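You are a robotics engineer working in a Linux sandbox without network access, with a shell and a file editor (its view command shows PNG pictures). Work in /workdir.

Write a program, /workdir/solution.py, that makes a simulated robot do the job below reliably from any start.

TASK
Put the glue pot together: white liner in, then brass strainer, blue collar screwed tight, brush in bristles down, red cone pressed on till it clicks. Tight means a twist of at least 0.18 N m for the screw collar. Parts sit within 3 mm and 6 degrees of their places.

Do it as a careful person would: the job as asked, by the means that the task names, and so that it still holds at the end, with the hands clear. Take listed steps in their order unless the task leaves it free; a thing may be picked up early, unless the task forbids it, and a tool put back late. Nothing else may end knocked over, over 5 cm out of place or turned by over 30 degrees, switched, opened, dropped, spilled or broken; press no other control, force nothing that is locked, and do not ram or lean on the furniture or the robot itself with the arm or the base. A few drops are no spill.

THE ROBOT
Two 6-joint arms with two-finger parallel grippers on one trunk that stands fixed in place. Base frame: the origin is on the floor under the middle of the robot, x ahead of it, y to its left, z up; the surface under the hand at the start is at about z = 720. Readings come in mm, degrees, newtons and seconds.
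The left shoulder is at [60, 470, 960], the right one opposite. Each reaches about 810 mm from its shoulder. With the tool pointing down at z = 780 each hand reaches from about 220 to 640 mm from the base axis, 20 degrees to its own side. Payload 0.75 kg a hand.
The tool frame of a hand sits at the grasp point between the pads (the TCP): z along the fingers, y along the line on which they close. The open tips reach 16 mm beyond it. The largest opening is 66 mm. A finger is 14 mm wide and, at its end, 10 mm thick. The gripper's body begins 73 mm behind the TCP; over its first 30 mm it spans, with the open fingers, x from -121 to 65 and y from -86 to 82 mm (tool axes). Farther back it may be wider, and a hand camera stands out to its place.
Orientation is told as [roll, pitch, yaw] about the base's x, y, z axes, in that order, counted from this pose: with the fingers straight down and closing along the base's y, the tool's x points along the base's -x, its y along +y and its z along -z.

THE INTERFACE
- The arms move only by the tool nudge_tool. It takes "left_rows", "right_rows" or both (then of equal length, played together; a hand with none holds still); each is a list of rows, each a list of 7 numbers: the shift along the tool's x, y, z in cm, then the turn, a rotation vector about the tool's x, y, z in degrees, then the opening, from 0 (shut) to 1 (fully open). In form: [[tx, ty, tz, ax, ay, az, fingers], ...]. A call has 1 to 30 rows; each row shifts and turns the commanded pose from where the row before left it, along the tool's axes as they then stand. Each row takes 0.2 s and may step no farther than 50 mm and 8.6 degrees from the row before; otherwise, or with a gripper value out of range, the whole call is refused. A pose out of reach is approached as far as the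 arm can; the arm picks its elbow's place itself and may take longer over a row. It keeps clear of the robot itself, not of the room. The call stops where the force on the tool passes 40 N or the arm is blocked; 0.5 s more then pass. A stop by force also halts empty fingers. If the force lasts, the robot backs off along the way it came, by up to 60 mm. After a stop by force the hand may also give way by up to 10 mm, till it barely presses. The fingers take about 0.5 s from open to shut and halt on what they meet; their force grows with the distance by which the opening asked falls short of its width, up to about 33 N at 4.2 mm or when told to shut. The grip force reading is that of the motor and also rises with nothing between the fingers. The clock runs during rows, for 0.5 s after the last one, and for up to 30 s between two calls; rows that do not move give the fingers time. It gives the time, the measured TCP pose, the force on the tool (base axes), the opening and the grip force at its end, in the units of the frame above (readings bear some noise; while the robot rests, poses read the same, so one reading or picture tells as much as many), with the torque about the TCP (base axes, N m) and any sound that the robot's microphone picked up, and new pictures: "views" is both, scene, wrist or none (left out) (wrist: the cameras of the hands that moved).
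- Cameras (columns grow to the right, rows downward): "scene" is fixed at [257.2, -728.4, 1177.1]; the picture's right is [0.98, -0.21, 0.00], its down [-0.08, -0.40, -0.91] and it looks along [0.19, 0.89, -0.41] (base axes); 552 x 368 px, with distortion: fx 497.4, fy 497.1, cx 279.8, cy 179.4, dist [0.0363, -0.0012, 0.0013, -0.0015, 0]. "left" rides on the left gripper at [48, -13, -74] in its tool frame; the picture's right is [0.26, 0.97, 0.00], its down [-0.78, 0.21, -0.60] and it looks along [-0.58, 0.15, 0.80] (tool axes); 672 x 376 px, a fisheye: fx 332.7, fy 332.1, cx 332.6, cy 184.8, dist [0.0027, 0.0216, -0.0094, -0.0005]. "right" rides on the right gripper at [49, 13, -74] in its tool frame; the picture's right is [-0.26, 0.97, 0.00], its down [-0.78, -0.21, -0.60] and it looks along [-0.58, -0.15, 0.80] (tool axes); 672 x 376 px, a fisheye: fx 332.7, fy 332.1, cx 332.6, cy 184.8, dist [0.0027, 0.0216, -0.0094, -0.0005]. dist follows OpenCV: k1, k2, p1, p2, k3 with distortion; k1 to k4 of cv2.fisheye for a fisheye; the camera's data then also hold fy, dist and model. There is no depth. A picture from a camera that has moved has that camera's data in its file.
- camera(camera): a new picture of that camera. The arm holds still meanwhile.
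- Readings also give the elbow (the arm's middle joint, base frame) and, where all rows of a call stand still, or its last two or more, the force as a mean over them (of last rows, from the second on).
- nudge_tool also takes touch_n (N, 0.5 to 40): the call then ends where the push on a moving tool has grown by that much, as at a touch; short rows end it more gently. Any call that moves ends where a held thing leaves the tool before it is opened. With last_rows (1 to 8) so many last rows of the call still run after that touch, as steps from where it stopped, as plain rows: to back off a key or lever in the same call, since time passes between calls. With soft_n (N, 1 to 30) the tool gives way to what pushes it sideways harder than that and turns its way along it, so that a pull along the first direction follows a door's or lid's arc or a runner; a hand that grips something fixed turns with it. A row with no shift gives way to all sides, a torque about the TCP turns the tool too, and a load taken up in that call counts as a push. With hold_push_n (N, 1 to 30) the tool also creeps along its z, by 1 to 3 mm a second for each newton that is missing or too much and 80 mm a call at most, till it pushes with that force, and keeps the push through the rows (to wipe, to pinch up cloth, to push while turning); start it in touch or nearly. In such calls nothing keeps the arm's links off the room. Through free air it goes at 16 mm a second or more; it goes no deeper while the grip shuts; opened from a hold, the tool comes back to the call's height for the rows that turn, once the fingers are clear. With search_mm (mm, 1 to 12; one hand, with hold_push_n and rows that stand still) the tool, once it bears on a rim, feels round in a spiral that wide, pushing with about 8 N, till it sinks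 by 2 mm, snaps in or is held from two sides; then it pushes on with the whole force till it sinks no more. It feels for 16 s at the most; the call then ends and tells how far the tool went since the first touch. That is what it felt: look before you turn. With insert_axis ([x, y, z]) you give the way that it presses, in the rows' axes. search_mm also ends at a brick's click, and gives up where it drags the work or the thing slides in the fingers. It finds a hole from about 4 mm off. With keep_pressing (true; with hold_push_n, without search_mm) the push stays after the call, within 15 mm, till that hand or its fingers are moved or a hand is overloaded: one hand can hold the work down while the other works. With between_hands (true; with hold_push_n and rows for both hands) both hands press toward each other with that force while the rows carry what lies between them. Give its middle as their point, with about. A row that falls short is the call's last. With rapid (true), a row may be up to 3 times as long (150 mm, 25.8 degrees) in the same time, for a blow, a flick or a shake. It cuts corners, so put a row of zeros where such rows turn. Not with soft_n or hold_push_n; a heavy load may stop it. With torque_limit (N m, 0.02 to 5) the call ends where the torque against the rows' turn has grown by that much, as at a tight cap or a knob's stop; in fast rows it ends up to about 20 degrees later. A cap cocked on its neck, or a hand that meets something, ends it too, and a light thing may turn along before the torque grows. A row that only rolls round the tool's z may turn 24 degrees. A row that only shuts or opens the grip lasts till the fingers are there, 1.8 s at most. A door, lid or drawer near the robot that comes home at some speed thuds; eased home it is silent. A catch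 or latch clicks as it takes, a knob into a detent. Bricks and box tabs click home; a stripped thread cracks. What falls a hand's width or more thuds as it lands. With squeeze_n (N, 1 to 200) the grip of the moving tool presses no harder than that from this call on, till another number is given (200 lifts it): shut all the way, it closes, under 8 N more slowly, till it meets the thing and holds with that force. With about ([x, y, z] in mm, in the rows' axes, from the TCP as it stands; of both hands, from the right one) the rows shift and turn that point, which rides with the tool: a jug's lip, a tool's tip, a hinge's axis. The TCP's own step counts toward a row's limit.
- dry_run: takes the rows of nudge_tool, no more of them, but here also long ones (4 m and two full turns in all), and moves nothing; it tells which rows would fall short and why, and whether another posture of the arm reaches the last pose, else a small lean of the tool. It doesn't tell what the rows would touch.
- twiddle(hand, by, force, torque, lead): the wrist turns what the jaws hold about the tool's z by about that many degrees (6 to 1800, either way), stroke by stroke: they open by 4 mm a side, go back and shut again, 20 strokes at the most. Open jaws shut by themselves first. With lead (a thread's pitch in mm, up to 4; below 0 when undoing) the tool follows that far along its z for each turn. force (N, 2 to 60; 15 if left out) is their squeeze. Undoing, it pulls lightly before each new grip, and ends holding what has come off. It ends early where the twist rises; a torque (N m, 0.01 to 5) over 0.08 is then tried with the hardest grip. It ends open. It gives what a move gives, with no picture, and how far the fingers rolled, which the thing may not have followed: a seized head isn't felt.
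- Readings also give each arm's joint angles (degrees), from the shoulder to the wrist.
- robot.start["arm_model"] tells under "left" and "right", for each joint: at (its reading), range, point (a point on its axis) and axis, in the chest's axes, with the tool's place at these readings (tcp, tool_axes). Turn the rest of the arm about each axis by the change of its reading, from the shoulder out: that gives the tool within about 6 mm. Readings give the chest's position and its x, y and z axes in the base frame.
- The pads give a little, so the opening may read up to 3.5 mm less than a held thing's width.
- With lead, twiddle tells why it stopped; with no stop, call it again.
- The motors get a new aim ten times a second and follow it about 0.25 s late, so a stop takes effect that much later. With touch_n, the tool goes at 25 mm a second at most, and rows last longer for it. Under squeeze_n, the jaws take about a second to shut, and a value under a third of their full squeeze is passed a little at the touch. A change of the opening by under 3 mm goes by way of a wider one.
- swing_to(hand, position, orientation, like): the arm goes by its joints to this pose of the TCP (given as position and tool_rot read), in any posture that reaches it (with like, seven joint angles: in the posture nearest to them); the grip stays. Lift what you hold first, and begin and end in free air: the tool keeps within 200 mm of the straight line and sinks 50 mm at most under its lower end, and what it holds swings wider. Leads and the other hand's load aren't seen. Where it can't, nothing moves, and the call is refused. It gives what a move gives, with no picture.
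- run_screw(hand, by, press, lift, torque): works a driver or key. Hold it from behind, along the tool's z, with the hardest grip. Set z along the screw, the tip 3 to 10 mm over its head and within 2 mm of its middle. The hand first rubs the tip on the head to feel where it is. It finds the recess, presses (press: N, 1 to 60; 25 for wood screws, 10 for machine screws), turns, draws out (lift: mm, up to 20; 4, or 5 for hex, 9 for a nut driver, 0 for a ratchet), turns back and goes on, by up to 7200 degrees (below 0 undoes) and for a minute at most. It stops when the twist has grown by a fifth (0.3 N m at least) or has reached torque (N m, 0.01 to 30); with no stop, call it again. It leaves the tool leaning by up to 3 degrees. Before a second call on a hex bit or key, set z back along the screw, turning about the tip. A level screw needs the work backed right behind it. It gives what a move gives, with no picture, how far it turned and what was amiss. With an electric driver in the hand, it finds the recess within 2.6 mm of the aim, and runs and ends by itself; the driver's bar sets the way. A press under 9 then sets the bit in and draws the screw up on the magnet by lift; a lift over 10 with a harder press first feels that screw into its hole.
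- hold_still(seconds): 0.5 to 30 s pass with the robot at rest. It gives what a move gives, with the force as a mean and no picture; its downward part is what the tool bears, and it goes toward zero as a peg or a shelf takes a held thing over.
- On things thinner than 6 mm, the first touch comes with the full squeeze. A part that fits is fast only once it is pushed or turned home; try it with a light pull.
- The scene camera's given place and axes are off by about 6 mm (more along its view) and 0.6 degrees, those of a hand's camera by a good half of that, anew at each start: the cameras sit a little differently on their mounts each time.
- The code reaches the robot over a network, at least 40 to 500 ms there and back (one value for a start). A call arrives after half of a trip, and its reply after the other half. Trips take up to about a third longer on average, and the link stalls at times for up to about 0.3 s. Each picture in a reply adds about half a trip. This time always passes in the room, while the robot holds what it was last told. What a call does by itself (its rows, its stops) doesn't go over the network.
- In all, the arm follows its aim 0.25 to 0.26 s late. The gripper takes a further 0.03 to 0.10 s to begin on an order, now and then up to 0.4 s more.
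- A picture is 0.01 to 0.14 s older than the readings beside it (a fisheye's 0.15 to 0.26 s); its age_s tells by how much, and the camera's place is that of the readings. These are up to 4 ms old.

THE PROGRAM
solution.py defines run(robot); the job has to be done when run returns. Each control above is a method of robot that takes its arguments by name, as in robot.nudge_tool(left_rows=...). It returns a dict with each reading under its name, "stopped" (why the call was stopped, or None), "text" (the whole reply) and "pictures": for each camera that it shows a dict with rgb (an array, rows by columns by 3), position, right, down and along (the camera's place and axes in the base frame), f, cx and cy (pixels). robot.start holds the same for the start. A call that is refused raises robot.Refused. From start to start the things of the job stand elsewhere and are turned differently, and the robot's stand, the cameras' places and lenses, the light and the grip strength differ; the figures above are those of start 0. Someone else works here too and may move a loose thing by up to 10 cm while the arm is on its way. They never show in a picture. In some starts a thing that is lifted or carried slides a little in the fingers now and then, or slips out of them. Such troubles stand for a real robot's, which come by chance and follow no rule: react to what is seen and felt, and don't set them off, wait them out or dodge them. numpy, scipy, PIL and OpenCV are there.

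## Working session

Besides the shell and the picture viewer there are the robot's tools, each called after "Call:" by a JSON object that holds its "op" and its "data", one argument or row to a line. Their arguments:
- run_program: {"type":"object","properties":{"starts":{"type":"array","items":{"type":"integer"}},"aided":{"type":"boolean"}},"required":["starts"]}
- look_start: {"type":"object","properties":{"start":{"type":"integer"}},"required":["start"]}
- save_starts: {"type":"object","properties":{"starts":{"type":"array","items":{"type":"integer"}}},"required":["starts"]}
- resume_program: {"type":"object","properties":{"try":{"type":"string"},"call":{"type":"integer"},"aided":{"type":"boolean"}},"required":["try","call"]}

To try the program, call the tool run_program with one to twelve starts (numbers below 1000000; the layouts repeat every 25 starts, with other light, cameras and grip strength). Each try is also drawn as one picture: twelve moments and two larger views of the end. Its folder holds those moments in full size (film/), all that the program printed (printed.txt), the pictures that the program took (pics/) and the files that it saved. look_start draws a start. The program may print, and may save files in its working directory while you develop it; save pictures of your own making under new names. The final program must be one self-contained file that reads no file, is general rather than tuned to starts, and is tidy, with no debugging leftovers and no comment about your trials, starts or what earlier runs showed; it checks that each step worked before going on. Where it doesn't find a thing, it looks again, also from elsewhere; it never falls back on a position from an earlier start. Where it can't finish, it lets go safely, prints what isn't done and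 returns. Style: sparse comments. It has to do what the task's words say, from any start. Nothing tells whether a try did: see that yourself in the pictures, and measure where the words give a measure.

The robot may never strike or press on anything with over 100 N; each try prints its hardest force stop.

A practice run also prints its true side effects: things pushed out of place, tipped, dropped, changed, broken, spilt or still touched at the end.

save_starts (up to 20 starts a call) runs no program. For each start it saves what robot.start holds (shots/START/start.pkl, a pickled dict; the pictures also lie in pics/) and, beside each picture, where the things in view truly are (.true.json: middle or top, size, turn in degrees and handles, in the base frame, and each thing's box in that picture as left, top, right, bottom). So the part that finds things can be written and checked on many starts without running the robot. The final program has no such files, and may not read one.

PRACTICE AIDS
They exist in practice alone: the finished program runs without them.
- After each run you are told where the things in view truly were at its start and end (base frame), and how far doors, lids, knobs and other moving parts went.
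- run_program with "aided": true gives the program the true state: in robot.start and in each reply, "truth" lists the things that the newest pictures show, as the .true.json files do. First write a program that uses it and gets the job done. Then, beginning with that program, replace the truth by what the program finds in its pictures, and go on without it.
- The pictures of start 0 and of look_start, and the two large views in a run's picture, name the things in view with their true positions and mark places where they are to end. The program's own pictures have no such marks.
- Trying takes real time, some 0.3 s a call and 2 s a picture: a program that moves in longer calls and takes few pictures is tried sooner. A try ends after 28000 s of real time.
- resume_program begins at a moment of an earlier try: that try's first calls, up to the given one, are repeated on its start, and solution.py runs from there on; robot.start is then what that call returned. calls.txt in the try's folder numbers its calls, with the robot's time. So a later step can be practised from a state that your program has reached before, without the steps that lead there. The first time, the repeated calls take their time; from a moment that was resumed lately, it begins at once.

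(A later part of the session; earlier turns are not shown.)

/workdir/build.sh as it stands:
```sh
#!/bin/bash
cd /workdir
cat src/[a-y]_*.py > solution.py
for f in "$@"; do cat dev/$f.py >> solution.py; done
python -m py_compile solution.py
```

Call:
{"op": "run_program", "data": {
  "starts": [72,74,75,76,77,78],
  "aided": true
}}

```text
start 72: the program ran to its end; ended at 216 s after 46 calls; force stops 0; side effects: none; picture: runs/033_start72/film.png
truly, at the start (base frame, mm): glue pot middle [383.0, 62.0, 759.0], turned -87.0 degrees; liner middle [341.0, 206.0, 755.0], turned -20.0 degrees; strainer middle [469.0, 296.0, 755.0], turned -73.0 degrees; pot brush middle [307.0, -47.0, 777.0], turned -176.0 degrees; screw collar middle [375.0, -101.0, 740.0], turned 179.0 degrees; cone cap middle [430.0, 178.0, 748.0], turned 120.0 degrees; gluer switch middle [582.0, 355.0, 831.0], turned to -45.0 degrees (shut -45.0, open 45.0); brush holder middle [492.0, 90.0, 749.0], turned -90.0 degrees; belt switch middle [582.0, 412.0, 831.0], turned to -45.0 degrees (shut -45.0, open 45.0); belt speed dial middle [582.0, 469.0, 831.0], turned to -45.0 degrees (shut -45.0, open 45.0); heater switch middle [582.0, 526.0, 831.0], turned to -45.0 degrees (shut -45.0, open 45.0)
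truly, at the end (base frame, mm): glue pot middle [383.0, 62.0, 759.0], turned -87.0 degrees; liner middle [471.0, 648.0, 744.0], turned -142.0 degrees; strainer middle [469.0, 296.0, 755.0], turned -73.0 degrees; pot brush middle [307.0, -47.0, 777.0], turned -176.0 degrees; screw collar middle [375.0, -101.0, 740.0], turned 179.0 degrees; cone cap middle [430.0, 178.0, 748.0], turned 120.0 degrees; gluer switch middle [582.0, 355.0, 831.0], turned to -45.0 degrees (shut -45.0, open 45.0); belt switch middle [582.0, 412.0, 831.0], turned to -45.0 degrees (shut -45.0, open 45.0); belt speed dial middle [582.0, 469.0, 831.0], turned to -45.0 degrees (shut -45.0, open 45.0); heater switch middle [582.0, 526.0, 831.0], turned to -45.0 degrees (shut -45.0, open 45.0); temperature dial middle [582.0, 583.0, 831.0], turned to 0.0 degrees (shut -45.0, open 45.0); brush holder middle [492.0, 90.0, 749.0], turned -90.0 degrees
truly, parts that move: gluer switch turns from -45 (shut) to 45 (open) degrees: -45 at the start, -45 to -45 on the way, -45 at the end; belt switch turns from -45 (shut) to 45 (open) degrees: -45 at the start, -45 to -45 on the way, -45 at the end; belt speed dial turns from -45 (shut) to 45 (open) degrees: -45 at the start, -45 to -45 on the way, -45 at the end; heater switch turns from -45 (shut) to 45 (open) degrees: -45 at the start, -45 to -45 on the way, -45 at the end; temperature dial turns from -45 (shut) to 45 (open) degrees: 0 at the start, 0 to 0 on the way, 0 at the end; pressure roller turns from 0 (shut) to 360 (open) degrees: 0 at the start, 0 to 0 on the way, 0 at the end; glue roller turns from 0 (shut) to 360 (open) degrees: 0 at the start, 0 to 0 on the way, 0 at the end
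With the liner: the liner has moved.
DROP liner at [420.6 165.8 850. ]
With the liner: dropped on purpose.
With the liner: no hand can bring the liner to the pot.
With the liner: no hand can bring the liner to the pot.
With the liner: no hand can bring the liner to the pot.
With the liner: no hand can bring the liner to the pot.
With the liner: no hand can bring the liner to the pot.
With the liner: no hand can bring the liner to the pot.
With the liner: no hand can bring the liner to the pot.
Giving up: the liner does not get into its place.
Not done: liner, strainer, collar, brush, cone.
real 335 cpu 102 calls 46

start 74: the program ran to its end; ended at 1052 s after 288 calls; force stops 0; side effects: none; picture: runs/033_start74/film.png
truly, at the start (base frame, mm): glue pot middle [465.0, -72.0, 759.0], turned -85.0 degrees; liner middle [494.0, 154.0, 755.0], turned 82.0 degrees; strainer middle [517.0, 51.0, 755.0], turned -72.0 degrees; pot brush middle [590.0, 113.0, 777.0], turned -55.0 degrees; screw collar middle [425.0, 54.0, 740.0], turned 10.0 degrees; cone cap middle [432.0, -181.0, 748.0], turned 7.0 degrees; gluer switch middle [682.0, 205.0, 831.0], turned to -45.0 degrees (shut -45.0, open 45.0); belt switch middle [682.0, 262.0, 831.0], turned to -45.0 degrees (shut -45.0, open 45.0); belt speed dial middle [682.0, 319.0, 831.0], turned to -45.0 degrees (shut -45.0, open 45.0); heater switch middle [682.0, 376.0, 831.0], turned to -45.0 degrees (shut -45.0, open 45.0); temperature dial middle [682.0, 433.0, 831.0], turned to 0.0 degrees (shut -45.0, open 45.0); brush holder middle [592.0, -60.0, 749.0], turned -90.0 degrees
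truly, at the end (base frame, mm): glue pot middle [466.0, -73.0, 759.0], turned -85.0 degrees; screw collar middle [466.0, -73.0, 810.0], turned 29.0 degrees; cone cap middle [466.0, -73.0, 849.0], turned 114.0 degrees; heater switch middle [682.0, 376.0, 831.0], turned to -45.0 degrees (shut -45.0, open 45.0); belt speed dial middle [682.0, 319.0, 831.0], turned to -45.0 degrees (shut -45.0, open 45.0); temperature dial middle [682.0, 433.0, 831.0], turned to 0.0 degrees (shut -45.0, open 45.0); belt switch middle [682.0, 262.0, 831.0], turned to -45.0 degrees (shut -45.0, open 45.0); gluer switch middle [682.0, 205.0, 831.0], turned to -45.0 degrees (shut -45.0, open 45.0)
truly, parts that move: gluer switch turns from -45 (shut) to 45 (open) degrees: -45 at the start, -45 to -45 on the way, -45 at the end; belt switch turns from -45 (shut) to 45 (open) degrees: -45 at the start, -45 to -45 on the way, -45 at the end; belt speed dial turns from -45 (shut) to 45 (open) degrees: -45 at the start, -45 to -45 on the way, -45 at the end; heater switch turns from -45 (shut) to 45 (open) degrees: -45 at the start, -45 to -45 on the way, -45 at the end; temperature dial turns from -45 (shut) to 45 (open) degrees: 0 at the start, 0 to 0 on the way, 0 at the end
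DROP liner at [488.5 154.1 826.1]
With the liner: dropped on purpose.
With the strainer: stopped in row 6 (left hand): the held thing left the tool; the commanded pose is now the measured one.
DROP strainer at [484.4 -30.  864.2]
With the strainer: dropped on purpose.
DROP collar at [421.8  51.9 781.8]
With the collar: dropped on purpose.
DROP brush at [583.4 111.2 880.3]
With the brush: dropped on purpose.
DROP cone at [ 426.1 -185.2  901.1]
With the cone: dropped on purpose.
The glue pot is put together.
real 1261 cpu 368 calls 288

start 75: the program ran to its end; ended at 268 s after 58 calls; force stops 0; side effects: none; picture: runs/033_start75/film.png
truly, at the start (base frame, mm): glue pot middle [457.0, -91.0, 759.0], turned -86.0 degrees; liner middle [526.0, 185.0, 755.0], turned -6.0 degrees; strainer middle [539.0, 60.0, 755.0], turned -27.0 degrees; pot brush middle [414.0, 47.0, 777.0], turned 87.0 degrees; screw collar middle [444.0, -239.0, 740.0], turned 71.0 degrees; cone cap middle [533.0, -221.0, 748.0], turned 46.0 degrees; brush holder middle [592.0, -60.0, 749.0], turned -90.0 degrees
truly, at the end (base frame, mm): glue pot middle [457.0, -91.0, 759.0], turned -86.0 degrees; liner middle [491.0, 248.0, 744.0], turned 28.0 degrees; strainer middle [539.0, 60.0, 755.0], turned -27.0 degrees; pot brush middle [414.0, 47.0, 777.0], turned 87.0 degrees; screw collar middle [444.0, -239.0, 740.0], turned 71.0 degrees; cone cap middle [533.0, -221.0, 748.0], turned 46.0 degrees; heater switch middle [682.0, 376.0, 831.0], turned to -45.0 degrees (shut -45.0, open 45.0); belt speed dial middle [682.0, 319.0, 831.0], turned to -45.0 degrees (shut -45.0, open 45.0); temperature dial middle [682.0, 433.0, 831.0], turned to 0.0 degrees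 (shut -45.0, open 45.0); belt switch middle [682.0, 262.0, 831.0], turned to -45.0 degrees (shut -45.0, open 45.0); gluer switch middle [682.0, 205.0, 831.0], turned to -45.0 degrees (shut -45.0, open 45.0)
truly, parts that move: belt speed dial turns from -45 (shut) to 45 (open) degrees: -45 at the start, -45 to -45 on the way, -45 at the end; belt switch turns from -45 (shut) to 45 (open) degrees: -45 at the start, -45 to -45 on the way, -45 at the end; heater switch turns from -45 (shut) to 45 (open) degrees: -45 at the start, -45 to -45 on the way, -45 at the end; gluer switch turns from -45 (shut) to 45 (open) degrees: -45 at the start, -45 to -45 on the way, -45 at the end; temperature dial turns from -45 (shut) to 45 (open) degrees: 0 at the start, 0 to 0 on the way, 0 at the end; glue roller turns from 0 (shut) to 360 (open) degrees: 0 at the start, 0 to 0 on the way, 0 at the end; pressure roller turns from 0 (shut) to 360 (open) degrees: 0 at the start, 0 to 0 on the way, 0 at the end
DROP liner at [525.6 186.4 779.2]
With the liner: dropped on purpose.
With the liner: the liner has moved.
With the liner: no hand can bring the liner to the pot.
With the liner: no hand can bring the liner to the pot.
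With the liner: no hand can bring the liner to the pot.
With the liner: no hand can bring the liner to the pot.
With the liner: no hand can bring the liner to the pot.
With the liner: no hand can bring the liner to the pot.
With the liner: no hand can bring the liner to the pot.
Giving up: the liner does not get into its place.
Not done: liner, strainer, collar, brush, cone.
real 420 cpu 133 calls 58

start 76: the program ran to its end; ended at 959 s after 250 calls; force stops 0; side effects: none; picture: runs/033_start76/film.png
truly, at the start (base frame, mm): glue pot middle [359.0, 35.0, 759.0], turned -81.0 degrees; liner middle [495.0, 143.0, 755.0], turned -8.0 degrees; strainer middle [436.0, 223.0, 755.0], turned -126.0 degrees; pot brush middle [329.0, -109.0, 777.0], turned -15.0 degrees; screw collar middle [492.0, -49.0, 740.0], turned -70.0 degrees; cone cap middle [403.0, -137.0, 748.0], turned -76.0 degrees; gluer switch middle [582.0, 305.0, 831.0], turned to -45.0 degrees (shut -45.0, open 45.0); brush holder middle [492.0, 40.0, 749.0], turned -90.0 degrees; belt switch middle [582.0, 362.0, 831.0], turned to -45.0 degrees (shut -45.0, open 45.0); belt speed dial middle [582.0, 419.0, 831.0], turned to -45.0 degrees (shut -45.0, open 45.0)
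truly, at the end (base frame, mm): glue pot middle [359.0, 34.0, 759.0], turned -81.0 degrees; strainer middle [358.0, 34.0, 781.0], turned 175.0 degrees; screw collar middle [359.0, 34.0, 810.0], turned -68.0 degrees; cone cap middle [410.0, -149.0, 748.0], turned -51.0 degrees; belt switch middle [582.0, 362.0, 831.0], turned to -45.0 degrees (shut -45.0, open 45.0); belt speed dial middle [582.0, 419.0, 831.0], turned to -45.0 degrees (shut -45.0, open 45.0); gluer switch middle [582.0, 305.0, 831.0], turned to -45.0 degrees (shut -45.0, open 45.0); heater switch middle [582.0, 476.0, 831.0], turned to -45.0 degrees (shut -45.0, open 45.0); temperature dial middle [582.0, 533.0, 831.0], turned to 0.0 degrees (shut -45.0, open 45.0); brush holder middle [492.0, 40.0, 749.0], turned -90.0 degrees
truly, parts that move: gluer switch turns from -45 (shut) to 45 (open) degrees: -45 at the start, -45 to -45 on the way, -45 at the end; belt switch turns from -45 (shut) to 45 (open) degrees: -45 at the start, -45 to -45 on the way, -45 at the end; belt speed dial turns from -45 (shut) to 45 (open) degrees: -45 at the start, -45 to -45 on the way, -45 at the end; heater switch turns from -45 (shut) to 45 (open) degrees: -45 at the start, -45 to -45 on the way, -45 at the end; temperature dial turns from -45 (shut) to 45 (open) degrees: 0 at the start, 0 to 0 on the way, 0 at the end
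DROP liner at [491.7 145.7 826.4]
With the liner: dropped on purpose.
DROP strainer at [429.9 213.6 866.1]
With the strainer: dropped on purpose.
DROP collar at [485.1 -46.4 829. ]
With the collar: dropped on purpose.
DROP brush at [353.2 -13.9 894.2]
With the brush: dropped on purpose.
Giving up: the brush is nowhere to be seen.
Not done: brush, cone.
real 1356 cpu 482 calls 250

start 77: the program ran to its end; ended at 928 s after 276 calls; force stops 0; side effects: none; picture: runs/033_start77/film.png
truly, at the start (base frame, mm): glue pot middle [405.0, 96.0, 759.0], turned -83.0 degrees; liner middle [423.0, 252.0, 755.0], turned -162.0 degrees; strainer middle [554.0, 238.0, 755.0], turned 107.0 degrees; pot brush middle [557.0, -102.0, 777.0], turned 17.0 degrees; screw collar middle [464.0, -112.0, 740.0], turned 29.0 degrees; cone cap middle [456.0, -12.0, 748.0], turned 99.0 degrees; gluer switch middle [632.0, 355.0, 831.0], turned to -45.0 degrees (shut -45.0, open 45.0); belt switch middle [632.0, 412.0, 831.0], turned to -45.0 degrees (shut -45.0, open 45.0); belt speed dial middle [632.0, 469.0, 831.0], turned to -45.0 degrees (shut -45.0, open 45.0); heater switch middle [632.0, 526.0, 831.0], turned to -45.0 degrees (shut -45.0, open 45.0); temperature dial middle [632.0, 583.0, 831.0], turned to 0.0 degrees (shut -45.0, open 45.0); brush holder middle [542.0, 90.0, 749.0], turned -90.0 degrees
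truly, at the end (base frame, mm): glue pot middle [405.0, 96.0, 759.0], turned -83.0 degrees; screw collar middle [405.0, 96.0, 810.0], turned 27.0 degrees; cone cap middle [405.0, 96.0, 849.0], turned 119.0 degrees; belt switch middle [632.0, 412.0, 831.0], turned to -45.0 degrees (shut -45.0, open 45.0); gluer switch middle [632.0, 355.0, 831.0], turned to -45.0 degrees (shut -45.0, open 45.0); belt speed dial middle [632.0, 469.0, 831.0], turned to -45.0 degrees (shut -45.0, open 45.0); heater switch middle [632.0, 526.0, 831.0], turned to -45.0 degrees (shut -45.0, open 45.0); temperature dial middle [632.0, 583.0, 831.0], turned to 0.0 degrees (shut -45.0, open 45.0); brush holder middle [542.0, 90.0, 749.0], turned -90.0 degrees
truly, parts that move: gluer switch turns from -45 (shut) to 45 (open) degrees: -45 at the start, -45 to -45 on the way, -45 at the end; belt switch turns from -45 (shut) to 45 (open) degrees: -45 at the start, -45 to -45 on the way, -45 at the end; belt speed dial turns from -45 (shut) to 45 (open) degrees: -45 at the start, -45 to -45 on the way, -45 at the end; heater switch turns from -45 (shut) to 45 (open) degrees: -45 at the start, -45 to -45 on the way, -45 at the end; temperature dial turns from -45 (shut) to 45 (open) degrees: 0 at the start, 0 to 0 on the way, 0 at the end
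DROP liner at [426.7 173.7 847.2]
With the liner: dropped on purpose.
DROP strainer at [555.9 239.9 747.9]
With the strainer: dropped on purpose.
DROP collar at [465.  -75.  862.5]
With the collar: dropped on purpose.
DROP brush at [501.8   3.8 886.6]
With the brush: dropped on purpose.
DROP cone at [454.4  -7.2 908.3]
With the cone: dropped on purpose.
With the cone: out of reach.
The glue pot is put together.
real 1132 cpu 325 calls 276

start 78: the program ran to its end; ended at 1109 s after 304 calls; force stops 0; side effects: none; picture: runs/033_start78/film.png
truly, at the start (base frame, mm): glue pot middle [439.0, 89.0, 759.0], turned -92.0 degrees; liner middle [553.0, 174.0, 755.0], turned 32.0 degrees; strainer middle [445.0, 262.0, 755.0], turned 71.0 degrees; pot brush middle [545.0, -3.0, 777.0], turned 176.0 degrees; screw collar middle [407.0, -29.0, 740.0], turned -132.0 degrees; cone cap middle [506.0, -96.0, 748.0], turned -58.0 degrees; belt switch middle [682.0, 412.0, 831.0], turned to -45.0 degrees (shut -45.0, open 45.0); gluer switch middle [682.0, 355.0, 831.0], turned to -45.0 degrees (shut -45.0, open 45.0); belt speed dial middle [682.0, 469.0, 831.0], turned to -45.0 degrees (shut -45.0, open 45.0); heater switch middle [682.0, 526.0, 831.0], turned to -45.0 degrees (shut -45.0, open 45.0); temperature dial middle [682.0, 583.0, 831.0], turned to 0.0 degrees (shut -45.0, open 45.0); brush holder middle [592.0, 90.0, 749.0], turned -90.0 degrees
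truly, at the end (base frame, mm): glue pot middle [440.0, 88.0, 759.0], turned -92.0 degrees; screw collar middle [440.0, 88.0, 810.0], turned -119.0 degrees; cone cap middle [440.0, 88.0, 849.0], turned 2.0 degrees; belt switch middle [682.0, 412.0, 831.0], turned to -45.0 degrees (shut -45.0, open 45.0); gluer switch middle [682.0, 355.0, 831.0], turned to -45.0 degrees (shut -45.0, open 45.0); belt speed dial middle [682.0, 469.0, 831.0], turned to -45.0 degrees (shut -45.0, open 45.0); heater switch middle [682.0, 526.0, 831.0], turned to -45.0 degrees (shut -45.0, open 45.0); temperature dial middle [682.0, 583.0, 831.0], turned to 0.0 degrees (shut -45.0, open 45.0)
truly, parts that move: belt switch turns from -45 (shut) to 45 (open) degrees: -45 at the start, -45 to -45 on the way, -45 at the end; gluer switch turns from -45 (shut) to 45 (open) degrees: -45 at the start, -45 to -45 on the way, -45 at the end; belt speed dial turns from -45 (shut) to 45 (open) degrees: -45 at the start, -45 to -45 on the way, -45 at the end; heater switch turns from -45 (shut) to 45 (open) degrees: -45 at the start, -45 to -45 on the way, -45 at the end; temperature dial turns from -45 (shut) to 45 (open) degrees: 0 at the start, 0 to 0 on the way, 0 at the end
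DROP liner at [511.3 133.9 846.8]
With the liner: dropped on purpose.
DROP strainer at [450.6 129.2 866.2]
With the strainer: dropped on purpose.
DROP collar at [409.8 -24.  859.6]
With the collar: dropped on purpose.
DROP brush at [524.7  15.9 872.7]
With the brush: dropped on purpose.
DROP cone at [506.2 -96.  919.2]
With the cone: dropped on purpose.
The glue pot is put together.
real 1423 cpu 491 calls 304
```

```bash
cd /workdir && ./build.sh && cut -c1-260 runs/033_start75/debug.txt | awk '/DROP liner|With the liner: dropped/{c=1} c==1' | head -70; ls runs/033_start75/*.pkl
```

```text
DROP liner at [525.6 186.4 779.2]
#24 t76.2 nudge l n2  p[525.1 183.5 849.5] F[ 6.8 -1.9 -3.9] Tz-0.12 op55.3/0.0 
#25 t77.7 nudge l n2  p[525.2 183.7 849.8] F[ 4.5 -1.8 -4.1] Tz0.04 op0.0/25.4 
With the liner: dropped on purpose.
#26 t83.8 nudge l n25  p[525.7 183.5 851.8] F[ 4.6 -1.9 -2.7] Tz-0.01 op65.9/0.1 
STEP find liner
    see #27 r:lin(52,0.89,1.6) l:pot(208,0.68,1.4) l:str(218,0.86,0.7) l:bru(52,0.74,1.5) l:con(46,0.90,1.8) r:pot(230,0.86,1.1) r:lin(52,0.88,0.9) r:str(86,0.77,1.5) r:col(157,0.87,1.4) r:bru(64,0.89,2.6) r:con(58,1.00,1.6) r:hol(87,0.84,100.5) STRAY100.5 r:h
        pot*[455.9 -90.  719.1][-0.   0.1] T[ 1.1 -1.   1.4]t0y-86 | lin*[509.1 218.9 740.8][-31.6  47.6] T[ 1.3 -0.1  0.4]t87y28
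PLAN liner left grasp (45, None) cost 60 heading 133
STEP pick liner left
#28 t100.5 nudge l n30  p[465.9 290.1 829.7] F[ 7.4 -1.3 -3.9] Tz-0.08 op65.9/0.0 
#29 t103.6 nudge l n12  p[442.8 317.4 804.9] F[1.4 0.3 3.2] Tz-0.15 op65.9/0.1 
    see #30 l:lin(257,0.68,4.8)
        pot?[455.9 -90.  719.1][-0.   0.1] T[ 1.1 -1.   1.4]t0y-86 | lin?[509.1 218.9 740.8][-31.6  47.6] T[ 1.3 -0.1  0.4]t87y28
    see #31 UNSETTLE STRAY1.0 r:lin(53,0.86,1.0) r:pot(238,0.84,0.5) r:lin(54,0.82,0.5) r:str(87,0.79,1.6) r:col(157,0.88,2.1) r:bru(64,0.90,2.6) r:con(58,1.00,1.9) r:hol(87,0.86,1.3) s:pot(177,0.88,1.2) s:str(96,0.82,1.5) s:col(68,0.85,1.1) s:bru(68,0.92,1.7)
        pot*[456.  -90.8 719.1][-0.   0.1] T[ 1.  -0.3  1.4]t0y-86 | lin*[510.4 219.1 740.8][-31.9  47.3] T[ 0.2 -0.2  0.4]t87y28
#32 t125.0 nudge l n11  p[469.1 274.4 790.7] F[-5.6  2.   3.3] Tz-0.11 op65.9/0.2 
    miss [2.5 2.6 0.1]
#33 t127.7 nudge l n10  p[465.5 273.9 787.4] F[-5.4  2.3  4. ] Tz-0.15 op65.9/0.0 
    miss [1.  0.6 0.4]
    see #34 l:bru(96,0.80,1.3)
        pot?[455.8 -90.6 718.9][-0.   0.1] T[ 1.2 -0.4  1.6]t0y-86 | lin?[510.1 219.2 740.6][-32.   47.3] T[ 0.5 -0.3  0.6]t87y28
    see #35 l:lin(409,0.64,7.0) l:bru(98,0.84,0.6) r:pot(238,0.84,1.2) r:lin(52,0.81,1.2) r:str(86,0.76,1.6) r:col(157,0.90,1.6) r:bru(64,0.92,2.6) r:con(58,1.00,2.0) r:hol(87,0.88,1.4) s:pot(178,0.88,1.2) s:str(96,0.78,1.1) s:col(68,0.85,0.6) s:bru(68,0.92,1.
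        pot*[455.7 -90.6 718.9][-0.   0.1] T[ 1.3 -0.4  1.6]t0y-86 | lin*[510.4 219.9 740.6][-32.1  47.2] T[ 0.3 -0.9  0.6]t87y28
    miss [2.5 0.6 0.6]
#36 t150.6 nudge l n10  p[468.2 273.8 788.3] F[-5.2  2.5  3.5] Tz-0.12 op65.9/0.0 
    miss [1.3 1.5 0.4]
    see #37 l:lin(408,0.66,7.7) l:bru(101,0.81,0.9)
        pot?[455.6 -90.5 718.9][-0.   0.1] T[ 1.4 -0.6  1.6]t0y-86 | lin?[510.3 220.  740.5][-32.1  47.2] T[ 0.4 -1.1  0.6]t87y28
    see #38 l:lin(409,0.61,7.7) l:bru(102,0.80,0.6) r:pot(238,0.84,0.7) r:lin(53,0.80,1.1) r:str(86,0.76,1.4) r:col(157,0.89,1.6) r:bru(64,0.90,2.3) r:con(58,1.00,1.8) r:hol(87,0.88,1.3) s:pot(179,0.88,1.1) s:str(96,0.78,1.1) s:col(68,0.84,0.6) s:bru(68,0.91,1
        pot*[455.5 -90.5 718.9][0.  0.1] T[ 1.5 -0.6  1.6]t0y-86 | lin*[510.4 220.3 740.4][-32.2  47.2] T[ 0.3 -1.3  0.6]t87y28
    miss [0.5 2.4 0.3]
#39 t168.2 nudge l n10  p[466.6 273.2 740.9] F[-4.3  0.6  4. ] Tz-0.08 op65.9/0.1 
    see #40 l:bru(49,0.72,2.5)
        pot?[455.3 -90.3 718.8][0.  0.1] T[ 1.7 -0.7  1.7]t0y-86 | lin?[510.2 220.4 740.4][-32.2  47.2] T[ 0.5 -1.4  0.7]t87y28
    see #41 STRAY218.6 s:lin(70,0.72,1.4) l:bru(51,0.69,1.7) r:pot(238,0.84,0.7) r:str(86,0.79,1.5) r:col(155,0.90,1.5) r:bru(64,0.87,2.8) r:con(58,1.00,1.7) r:hol(87,0.90,1.0) s:pot(180,0.86,1.1) s:lin(70,0.76,1.1) s:str(96,0.78,1.1) s:col(68,0.84,0.7) s:bru(
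        pot*[455.3 -90.3 718.8][0.  0.1] T[ 1.7 -0.7  1.7]t0y-86 | lin*[ 710.5 -404.8  740.9][55.7 13.5] T[-253.7  644.4    2.7]t87y28
With the liner: the liner has moved.
With the liner: no hand can bring the liner to the pot.
#42 t192.9 nudge l n30  p[398.7 324.  942.7] F[ 7.5 -1.5 -1.2] Tz0.02 op65.9/0.0 
#43 t195.8 nudge l n11  p[361.8 372.2 984.6] F[ 6.6 -1.8  0.2] Tz0.05 op65.9/0.1 
#44 t202.6 nudge r n30  p[ 599.1 -386.1  981.4] F[-16.4  -2.7  -5.8] Tz0.04 op65.9/0.0 
#45 t205.3 nudge r n10  p[ 617.4 -386.   961.9] F[-17.4  -2.8  -4.7] Tz0.03 op65.9/0.2 
    see #46 r:hol(90,0.89,1.0)
        pot?[455.7 -90.5 718.7][0.  0.1] T[ 1.3 -0.6  1.8]t0y-86
With the liner: no hand can bring the liner to the pot.
#47 t215.5 nudge r n14  p[ 585.  -424.7  970.7] F[16.4  1.8  3.4] Tz-0.05 op65.9/0.2 
    see #48 r:hol(79,0.95,0.6)
        pot?[455.8 -90.2 718.7][0.  0.1] T[ 1.2 -0.8  1.8]t0y-86
With the liner: no hand can bring the liner to the pot.
#49 t225.2 nudge r n13  p[ 620.8 -427.1  971.4] F[-17.4  -1.2  -3.7] Tz-0.02 op65.9/0.1 
    see #50 r:hol(29,0.84,1.2)
        pot?[455.9 -90.2 718.8][0.  0.1] T[ 1.1 -0.9  1.7]t0y-86
With the liner: no hand can bring the liner to the pot.
#51 t235.0 nudge r n9  p[ 600.8 -384.8  972.7] F[18.1  3.3  3.2] Tz-0.01 op65.9/0.0 
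    see #52 r:hol(102,0.87,0.4)
        pot?[455.9 -90.2 718.8][0.  0.1] T[ 1.1 -0.9  1.7]t0y-86
With the liner: no hand can bring the liner to the pot.
#53 t243.9 nudge r n6  p[ 616.3 -446.3  970.7] F[-12.1   0.2  -2.5] Tz-0.01 op65.9/0.2 
    see #54 
        pot?[455.9 -90.2 718.8][0.  0.1] T[ 1.1 -0.9  1.7]t0y-86
With the liner: no hand can bring the liner to the pot.
#55 t252.4 nudge r n6  p[ 615.7 -395.1  971.2] F[-13.1  -1.6  -3. ] Tz0.04 op65.9/0.0 
    see #56 r:hol(80,0.87,0.6)
        pot?[456.1 -90.2 718.7][0.  0.1] T[ 0.9 -0.9  1.8]t0y-86
With the liner: no hand can bring the liner to the pot.
Giving up: the liner does not get into its place.
#57 t265.8 nudge r n30  p[ 396.6 -389.2 1001.9] F[7.9 1.4 2.4] Tz0.01 op65.9/0.0 
#58 t268.2 nudge r n9  p[ 358.4 -390.3  988.5] F[6.4 1.4 1.7] Tz0.04 op65.9/0.0 
Not done: liner, strainer, collar, brush, cone.
runs/033_start75/log.pkl
runs/033_start75/state22.pkl
```

```bash
cd /workdir && python - <<'E'
import cv2,glob,numpy as np
ims=[]
for r in ('033_start75','033_start72'):
    fs=sorted(glob.glob(f'/workdir/runs/{r}/pics/*_left.png')+glob.glob(f'/workdir/runs/{r}/pics/*_right.png'))[-2:]
    ims.append(np.hstack([cv2.imread(f) for f in fs]))
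cv2.imwrite('/tmp/o.png',np.vstack(ims))
E
```

```text
(no output)
```

View /tmp/o.png

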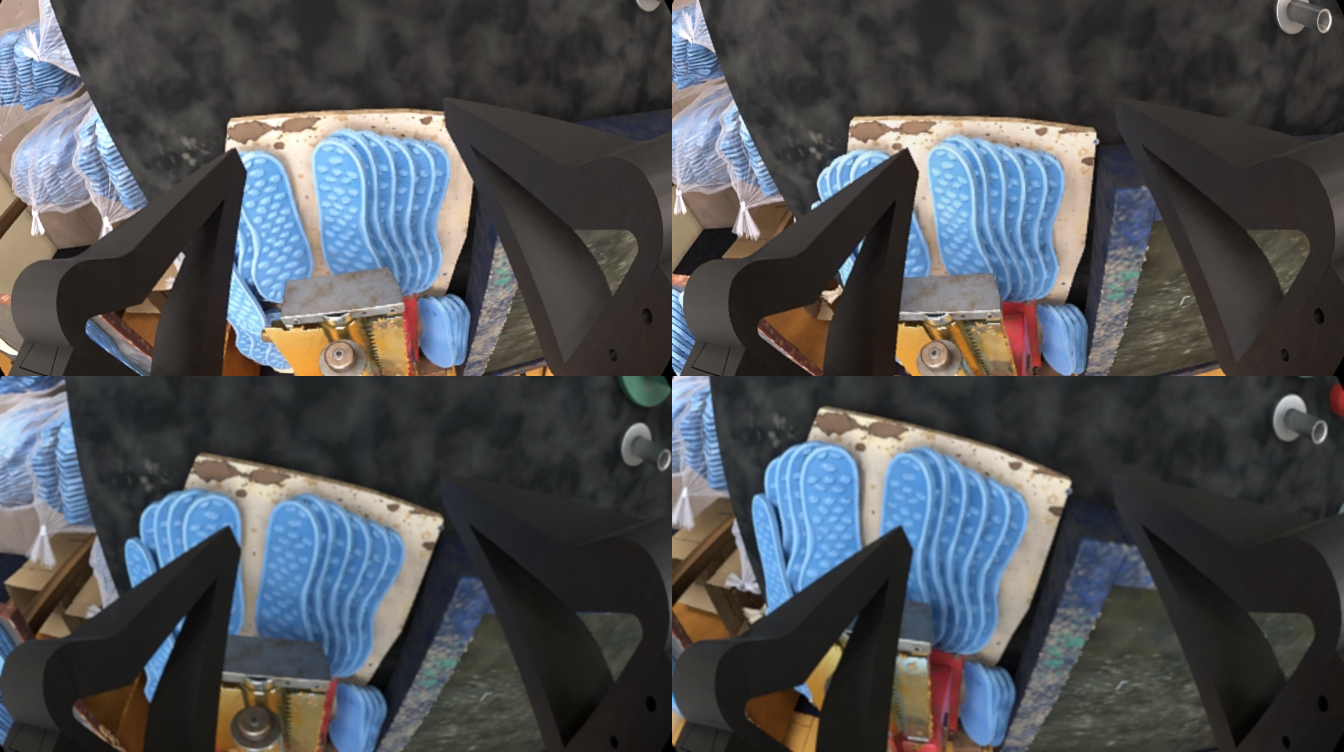

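```bash
cd /workdir && cat src/b_see.py; cat dev/fc.py | head -30
```

```text
def tool_frame(angles):
    roll, pitch, yaw = angles
    return rot([0, 0, yaw]) @ rot([0, pitch, 0]) @ rot([roll, 0, 0]) @ DOWN


def ramp(value, low, high):
    return np.clip((value - low) / (high - low), 0, 1)


class View:
    """One picture, with the best known place of its camera."""

    def __init__(self, camera, picture):
        self.camera = camera
        self.eye = np.array(picture["position"], float)
        self.axes = squared_up(np.array([picture["right"], picture["down"], picture["along"]]).T)
        self.focal = np.array([picture["f"], picture.get("fy", picture["f"])])
        self.centre = np.array([picture["cx"], picture["cy"]])
        self.dist = np.array(picture.get("dist", np.zeros(5)), float)
        self.fisheye = picture.get("model") == "fisheye"
        self.image = cv2.GaussianBlur(np.asarray(picture["rgb"], np.float32), (0, 0), 0.7)
        self.size = np.array(self.image.shape[1::-1])
        soft = np.sqrt(cv2.GaussianBlur(self.image, (0, 0), 1.3) + 4)
        self.slopes = [cv2.Sobel(soft, -1, *order) / 8 for order in ((1, 0), (0, 1))]
        self.hands = []
        self.tints = {}

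    def pixels(self, points):
        x, y, z = np.moveaxis((points - self.eye) @ self.axes, -1, 0)
        k = self.dist
        if self.fisheye:
            r = np.hypot(x, y) + 1e-9
            t = np.minimum(np.arctan2(r, z), 1.45)
            s = t * t
            gain = t * (1 + s * (k[0] + s * (k[1] + s * (k[2] + s * k[3])))) / r
            return np.stack([x * gain, y * gain], -1) * self.focal + self.centre
        x, y = (np.clip(v / np.maximum(z, 1), -1.5, 1.5) for v in (x, y))
        s = x * x + y * y
        gain = 1 + s * (k[0] + s * (k[1] + s * k[4]))
        return np.stack([x * gain + 2 * k[2] * x * y + k[3] * (s + 2 * x * x),
                         y * gain + 2 * k[3] * x * y + k[2] * (s + 2 * y * y)], -1) * self.focal + self.centre

    def inside(self, pixels, margin=3):
        return ((pixels > margin) & (pixels < self.size - 1 - margin)).all(-1)

    @staticmethod
    def sample(image, pixels):
        return cv2.remap(image, pixels.astype(np.float32), None, cv2.INTER_LINEAR, borderMode=cv2.BORDER_REPLICATE)

    def normals(self, points, tangents):
        pixels = self.pixels(points)
        along = unit(self.pixels(points + 0.05 * tangents) - pixels)
        return pixels, np.c_[along[:, 1], -along[:, 0]]

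    def pull(self, points, normals):
        """How far each point's image moves along its normal per mm of x, y and z."""
        pixels = self.pixels(points)
        return np.stack([((self.pixels(points + 0.05 * e) - pixels) * normals).sum(1) / 0.05 for e in np.eye(3)], 1)

    def profiles(self, pixels, normals, reach, image):
        steps = np.arange(-reach - 1, reach + 1.01, 0.5)
        line = pixels[:, None] + normals[:, None] * steps[:, None]
        along = np.c_[-normals[:, 1], normals[:, 0]][:, None]
        values = sum(self.sample(image, line + k * along) for k in (-1.5, 0, 1.5)) / 3
        return steps[1:-1], values[:, 2:] - values[:, :-2], values[:, 1:-1]

    @staticmethod
    def peaks(steps, strength, reach):
        inner = strength[:, 1:-1]
        score = (inner >= strength[:, 2:]) * (inner >= strength[:, :-2]) * np.minimum(inner, 20 + 0.15 * inner)
        score = score * np.exp(-0.5 * (steps[1:-1] / (0.6 * reach)) ** 2)
        rows, best = np.arange(len(score)), score.argmax(1) + 1
        a, b, c = (strength[rows, best + k] for k in (-1, 0, 1))
        found = score.max(1) > 0
        return steps[best] + found * 0.25 * (a - c) / np.minimum(a - 2 * b + c, -1e-6), b * found, (rows, best)

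    def edges(self, pixels, normals, reach):
        """Offset to the nearest edge along each normal, its clearness, and its signed contrast."""
        steps, change, level = self.profiles(pixels, normals, reach, self.image)
        offset, strength, at = self.peaks(steps, np.linalg.norm(change, axis=2), reach)
        clear = ramp(strength / np.sqrt(level[at].mean(1) + 10), 0.35, 1.0)
        return offset, clear, np.tanh(change[at].mean(1) / 25)

    def behind_hands(self, points):
        hidden = np.zeros(len(points), bool)
        for solids, position, frame, opening in self.hands:
            for solid in solids:
                hidden |= solid.hides((points - position) @ frame, (self.eye - position) @ frame, opening)
        return hidden

    def tint(self, name):
        """How well each pixel matches the colour of the part."""
        if not self.tints:
            self.tints = colour_maps(self.image, self.table_colour())
        return self.tints[name]

    def table_colour(self):
        grid = np.stack(np.meshgrid(np.arange(380, 600, 10), np.arange(-250, 260, 10), [TABLE]), -1).reshape(-1, 3)
        pixels = self.pixels(grid)
        pixels = pixels[self.inside(pixels) & ~self.behind_hands(grid)]
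        colours = self.sample(self.image, pixels[None])[0] if len(pixels) > 40 else self.image[::6, ::6].reshape(-1, 3)
        colours = colours + 3
        grey = colours.max(1) < 1.45 * colours.min(1)
        colours = colours[grey] if grey.sum() > 20 else colours
        return np.median(colours[colours.sum(1) <= np.percentile(colours.sum(1), 70)], axis=0)


def colour_maps(image, table):
    balanced = (image + 3) * (table.mean() / table).astype(np.float32)
    hue, saturation, value = np.moveaxis(cv2.cvtColor(balanced, cv2.COLOR_RGB2HSV), -1, 0)
    bright = value / table.mean()

    def near(centre, width):
        return ramp(np.abs((hue - centre + 180) % 360 - 180), 1.5 * width, width)

    maps = {
        "pot": near(150, 30) * ramp(saturation, 0.12, 0.24),
        "liner": ramp(saturation, 0.32, 0.22) * ramp(bright, 1.8, 2.5),
        "strainer": near(44, 12) * ramp(saturation, 0.35, 0.55),
        "collar": near(217, 14) * ramp(saturation, 0.3, 0.45),
        "brush": near(32, 11) * ramp(saturation, 0.2, 0.33) * ramp(bright, 0.9, 1.3),
        "cone": near(1, 12) * ramp(saturation, 0.3, 0.45),
        "holder": ramp(saturation, 0.25, 0.15) * ramp(bright, 1.2, 1.8),
        "table": ramp(saturation, 0.3, 0.15) * ramp(bright, 1.8, 1.4),
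    }
    return {name: value.astype(np.float32) for name, value in maps.items()}


class Sighting:
    """The pose of one part as fitted to one picture. Others are the (shape, base, frame) that may hide it."""

    def __init__(self, view, name, base, frame, others):
        self.view, self.name, self.shape, self.others = view, name, SHAPES[name], others
        self.base, self.frame = np.array(base, float), frame
        self.count, self.match, self.colour, self.promise, self.reach, self.bar = 0, 0.0, 0.0, 0.0, 0.0, 0.7
        self.information, self.gradient = np.zeros((6, 6)), np.zeros(6)

    def sure(self):
        return self.count >= 40 and self.match > self.bar and self.colour > (0.1 if self.name == "holder" else 0.3)

    def fair(self):
        return self.sure() or (self.count >= 25 and self.match > 0.55 and self.reach < 14)

    def evidence(self):
        return self.count * (self.match - 0.5)

    def middle(self):
        return self.base + self.frame[:, 2] * self.shape.height / 2

    def showing(self, points):
        view = self.view
        seen = view.inside(view.pixels(points)) & ~view.behind_hands(points)
        for shape, base, frame in self.others:
            seen &= ~shape.hides((points - base) @ frame, (view.eye - base) @ frame)
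        return seen

    def outline(self):
        eye = (self.view.eye - self.base) @ self.frame
        step = 3 * np.linalg.norm(eye - [0, 0, self.shape.height / 2]) / self.view.focal[0]
        points, tangents = self.shape.outline(eye, step)
        points, tangents = points @ self.frame.T + self.base, tangents @ self.frame.T
        seen = self.showing(points)
        return points[seen], tangents[seen]

    def skin(self):
        eye = (self.view.eye - self.base) @ self.frame
        points = self.shape.skin(np.arctan2(eye[1], eye[0]))
        points = points[~self.shape.hides(points + 1.5 * unit(eye - points), eye)] @ self.frame.T + self.base
        return points[self.showing(points)]

    def slide(self, directions, reach):
        """Shifts the part within the two directions to where edges and colour agree best."""
        view, (points, tangents), skin = self.view, self.outline(), self.skin()
        self.reach = reach
        if len(points) < 12:
            return self
        keep = slice(None, None, 1 + len(points) // 120)
        points, normals = points[keep], view.normals(points[keep], tangents[keep])[1]
        pixel = np.linalg.norm(points.mean(0) - view.eye) / view.focal[0]
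        step = np.clip(reach / 20, 1.8 * pixel, 3 * pixel)
        count = min(int(reach / step) + 1, 20)
        span = np.arange(-count, count + 1) * step
        shifts = np.stack(np.meshgrid(span, span), -1).reshape(-1, 2) @ directions
        pixels = view.pixels(points + shifts[:, None])
        slope = sum(view.sample(view.slopes[k], pixels) * normals[:, k, None] for k in (0, 1))
        score = (np.minimum(np.linalg.norm(slope, axis=2), 0.6) * view.inside(pixels)).mean(1) / 0.6
        if len(skin):
            score += 0.3 * view.sample(view.tint(self.name), view.pixels(skin + shifts[:, None])).mean(1)
        score -= 0.03 * np.linalg.norm(shifts, axis=1) / reach
        self.base, self.promise = self.base + shifts[score.argmax()], score.max()
        return self

    def fit(self, spread, reaches=(5, 4, 3, 2, 2)):
        """Draws the outline onto the edges; spread is the covariance of shift and turn."""
        view, moved, glow = self.view, np.zeros(7), 0.0
        prior = np.zeros((7, 7))
        prior[:6, :6], prior[6, 6] = np.linalg.inv(spread), 1 / 0.25 ** 2
        for reach in reaches:
            points, tangents = self.outline()
            self.count = len(points)
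            if self.count < 12:
                self.match = 0.0
                return self
            pixels, normals = view.normals(points, tangents)
            offset, clear, contrast = view.edges(pixels, normals, reach)
            pull = view.pull(points, normals)
            jacobian = np.c_[pull, np.cross(points - self.base, pull) * RAD, -contrast]
            miss, step = offset + glow * contrast, np.zeros(7)
            for _ in range(4):
                weight = clear / (1 + ((miss - jacobian @ step) / (reach / 4)) ** 2)
                normal, target = jacobian.T @ (jacobian * weight[:, None]), jacobian.T @ (weight * miss)
                step = np.linalg.solve(normal + prior, target - prior @ moved)
            moved += step
            self.base, self.frame, glow = self.base + step[:3], rot(step[3:6]) @ self.frame, moved[6]
        self.match = float((clear * ramp(np.abs(miss - jacobian @ step), 1.2, 0.6)).mean())
        skin = self.skin()
        self.colour = float(view.sample(view.tint(self.name), view.pixels(skin)[None]).mean()) if len(skin) > 3 else 0.5
        target = target - normal @ step
        share = normal[:6, 6] / (normal[6, 6] + prior[6, 6])
        self.information = normal[:6, :6] - np.outer(share, normal[6, :6])
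        self.gradient = target[:6] - share * (target[6] - prior[6, 6] * glow)
        return self


def may_hide(front, back, eye):
    ray = unit(back - eye)
    return np.linalg.norm(np.cross(front - eye, ray)) < 170 and (front - back) @ ray < 130


def candidates(view, name, height, upright, chart):
    """Places on the table where the colours suit the part."""
    shape, step = SHAPES[name], 5
    xs, ys = np.arange(160, 780, step), np.arange(-560, 580, step)
    places = np.stack(np.meshgrid(xs, ys, [height], indexing="ij"), -1).reshape(-1, 3)
    usable = view.inside(view.pixels(places + [0, 0, shape.height / 2]), -15)
    usable = np.flatnonzero(usable & (chart.margin(places) > -25 if chart else True))
    if not len(usable):
        return []
    towards = view.eye - places[usable]
    azimuth, tint = np.arctan2(towards[:, 1], towards[:, 0]), cv2.GaussianBlur(view.tint(name), (0, 0), 1.5)
    if upright:
        on, beside = shape.skin(azimuth), shape.skin(azimuth, 14)
    else:
        ring = np.c_[np.cos(2 * np.pi * spaced(12)), np.sin(2 * np.pi * spaced(12)), np.zeros(12)]
        on, beside = (ring * size + 0.9 * shape.radius * UP for size in (0.6 * shape.radius, 75))
    on, beside = view.pixels(places[usable, None] + on), view.pixels(places[usable, None] + beside)
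    score = np.zeros(len(places), np.float32)
    score[usable] = ((view.sample(tint, on) * view.inside(on, 0)).mean(1)
                     - (0.3 if name == "pot" else 0.8) * view.sample(tint, beside).mean(1))
    score, found = score.reshape(len(xs), len(ys)), []
    while len(found) < 3 and score.max() > 0.2:
        i, j = np.unravel_index(score.argmax(), score.shape)
        found.append(np.array([xs[i], ys[j], height], float))
        score[np.hypot(xs[:, None] - xs[i], ys - ys[j]) < 35] = 0
    return found


class Chart:
    """Where the table is bare but for the things of the job. What else lies beyond its front edge is machine."""
    STEP, FIRST = 5, np.array([150, -650])

    def __init__(self, height):
        self.cells = np.moveaxis(np.indices((150, 260)), 0, -1) * self.STEP + self.FIRST
        self.points = np.dstack([self.cells, np.full(self.cells.shape[:2], height)])
        self.places = self.points[::3, ::3].reshape(-1, 3)
        self.votes, self.margins = np.zeros(self.cells.shape[:2]), None

    def add(self, views, things):
        for view in views:
            vote = 2 * view.tint("table") - 1
            for shape, base, frame in things:
                corners = view.pixels(1.15 * shape.hull @ frame.T + base).round().astype(np.int32)
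                cv2.fillConvexPoly(vote, cv2.convexHull(corners), 0)
            pixels, hidden = view.pixels(self.points), view.behind_hands(self.points.reshape(-1, 3))
            self.votes += view.sample(vote, pixels) * view.inside(pixels) * ~hidden.reshape(self.votes.shape)
        taken = sum(np.linalg.norm(self.cells - base[:2], axis=2) < shape.radius + 12 for shape, base, _ in things) > 0
        patches = ndimage.label(ndimage.binary_opening((self.votes > 0) | taken, iterations=4))[0]
        bare = np.isin(patches, patches[taken & (patches > 0)])
        bare = ndimage.binary_fill_holes(bare | ndimage.binary_closing(bare, np.ones((3, 3)), iterations=6))
        front = self.cells[..., 0] < np.mean([base[0] for _, base, _ in things])
        self.margins = [self.STEP * (ndimage.distance_transform_edt(free) - ndimage.distance_transform_edt(~free))
                        for free in (bare, bare | front)]

    def margin(self, points, machine=False):
        """How far the points are inside the bare table's edge, or short of the machine."""
        cells = (np.atleast_2d(points)[:, :2] - self.FIRST) / self.STEP
        return ndimage.map_coordinates(self.margins[machine], cells.T, order=1, mode="nearest")


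def finger_outline(opening):
    points, tangents = [], []
    for side in (-1, 1):
        corners = FINGER_EDGE * [1, side, 1] + [0, side * opening / 2, 0]
        for start, end, count in zip(corners, corners[1:], (30, 2, 10, 30)):
            points.append(start + spaced(count)[:, None] * (end - start))
            tangents.append(np.tile(-side * unit(end - start), (count, 1)))
    return np.vstack(points), np.vstack(tangents)


def camera_shift(views, openings):
    """How far a hand camera sits from its nominal place, judged by the fingers in views placed in the tool frame."""
    shots = []
    for view, opening in zip(views, openings):
        grey = np.log(view.image.mean(2) + 10) * 60
        slopes = [cv2.Sobel(cv2.GaussianBlur(grey, (0, 0), 1.2), -1, *order) / 8 for order in ((1, 0), (0, 1))]
        shots.append((view, grey, slopes, *finger_outline(opening)))

    def best(starts, step, counts, keep):
        grid = np.stack(np.meshgrid(*[np.arange(-n, n + 1) * step for n in counts]), -1).reshape(-1, 3)
        shifts = (starts[:, None] + grid @ views[0].axes.T).reshape(-1, 3)
        score = -0.002 * (shifts ** 2).sum(1)
        for view, _, slopes, points, tangents in shots:
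            pixels, normals = view.pixels(points[::2] - shifts[:, None]), view.normals(points[::2], tangents[::2])[1]
            across = sum(view.sample(slopes[k], pixels) * normals[:, k] for k in (0, 1))
            score += np.minimum(np.maximum(across, -0.5 * across), 3).mean(1)
        return shifts[np.argsort(score)[-keep:]]

    shift = best(best(np.zeros((1, 3)), 0.7, (12, 12, 24), 100), 0.25, (2, 2, 2), 1)[0]
    for reach in (3, 2, 2):
        normal, target = np.eye(3), np.zeros(3)
        for view, grey, _, points, tangents in shots:
            pixels, normals = view.normals(points - shift, tangents)
            steps, change, _ = view.profiles(pixels, normals, reach, grey)
            offset, strength, _ = view.peaks(steps, np.abs(change), reach)
            weight = ramp(strength, 1, 8) / (1 + (offset / (reach / 3)) ** 2) * view.inside(pixels)
            pull = -view.pull(points - shift, normals)
            normal, target = normal + pull.T @ (pull * weight[:, None]), target + pull.T @ (weight * offset)
        shift = shift + np.linalg.solve(normal, target)
    return shift


from lib import *
import json
from top import load
def views_of(run,hand):
    fs=sorted(glob.glob(f'/workdir/runs/{run}/pics/*_{hand}.png'))[:3]
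    return [load(f[:-4]) for f in fs]
def log(run):return pickle.load(open(f'/workdir/runs/{run}/log.pkl','rb'))
def setup(run,hand):
    L=log(run);st=L[0][2];vs=views_of(run,hand);arm=Arm(hand,st)
    base=(vs[0].eye-arm.position)@arm.frame;fr=arm.frame.T@vs[0].axes
    for v in vs:v.eye,v.axes=base,fr
    return vs,base,arm.opening
if __name__=='__main__':
    vs,base,op=setup(sys.argv[1],sys.argv[2]);sh=camera_shift(vs,op);print(base,sh,base+sh)
    ims=[]
    for v in vs[:2]:
        im=cv2.resize(np.clip(255*(v.image/255)**.45,0,255).astype(np.uint8)[:,:,::-1],None,fx=2,fy=2,interpolation=cv2.INTER_CUBIC)
        paint(im,v,finger_outline(op)[0]-sh);ims.append(im[100:])
    cv2.imwrite('/tmp/o.png',np.vstack(ims))
```

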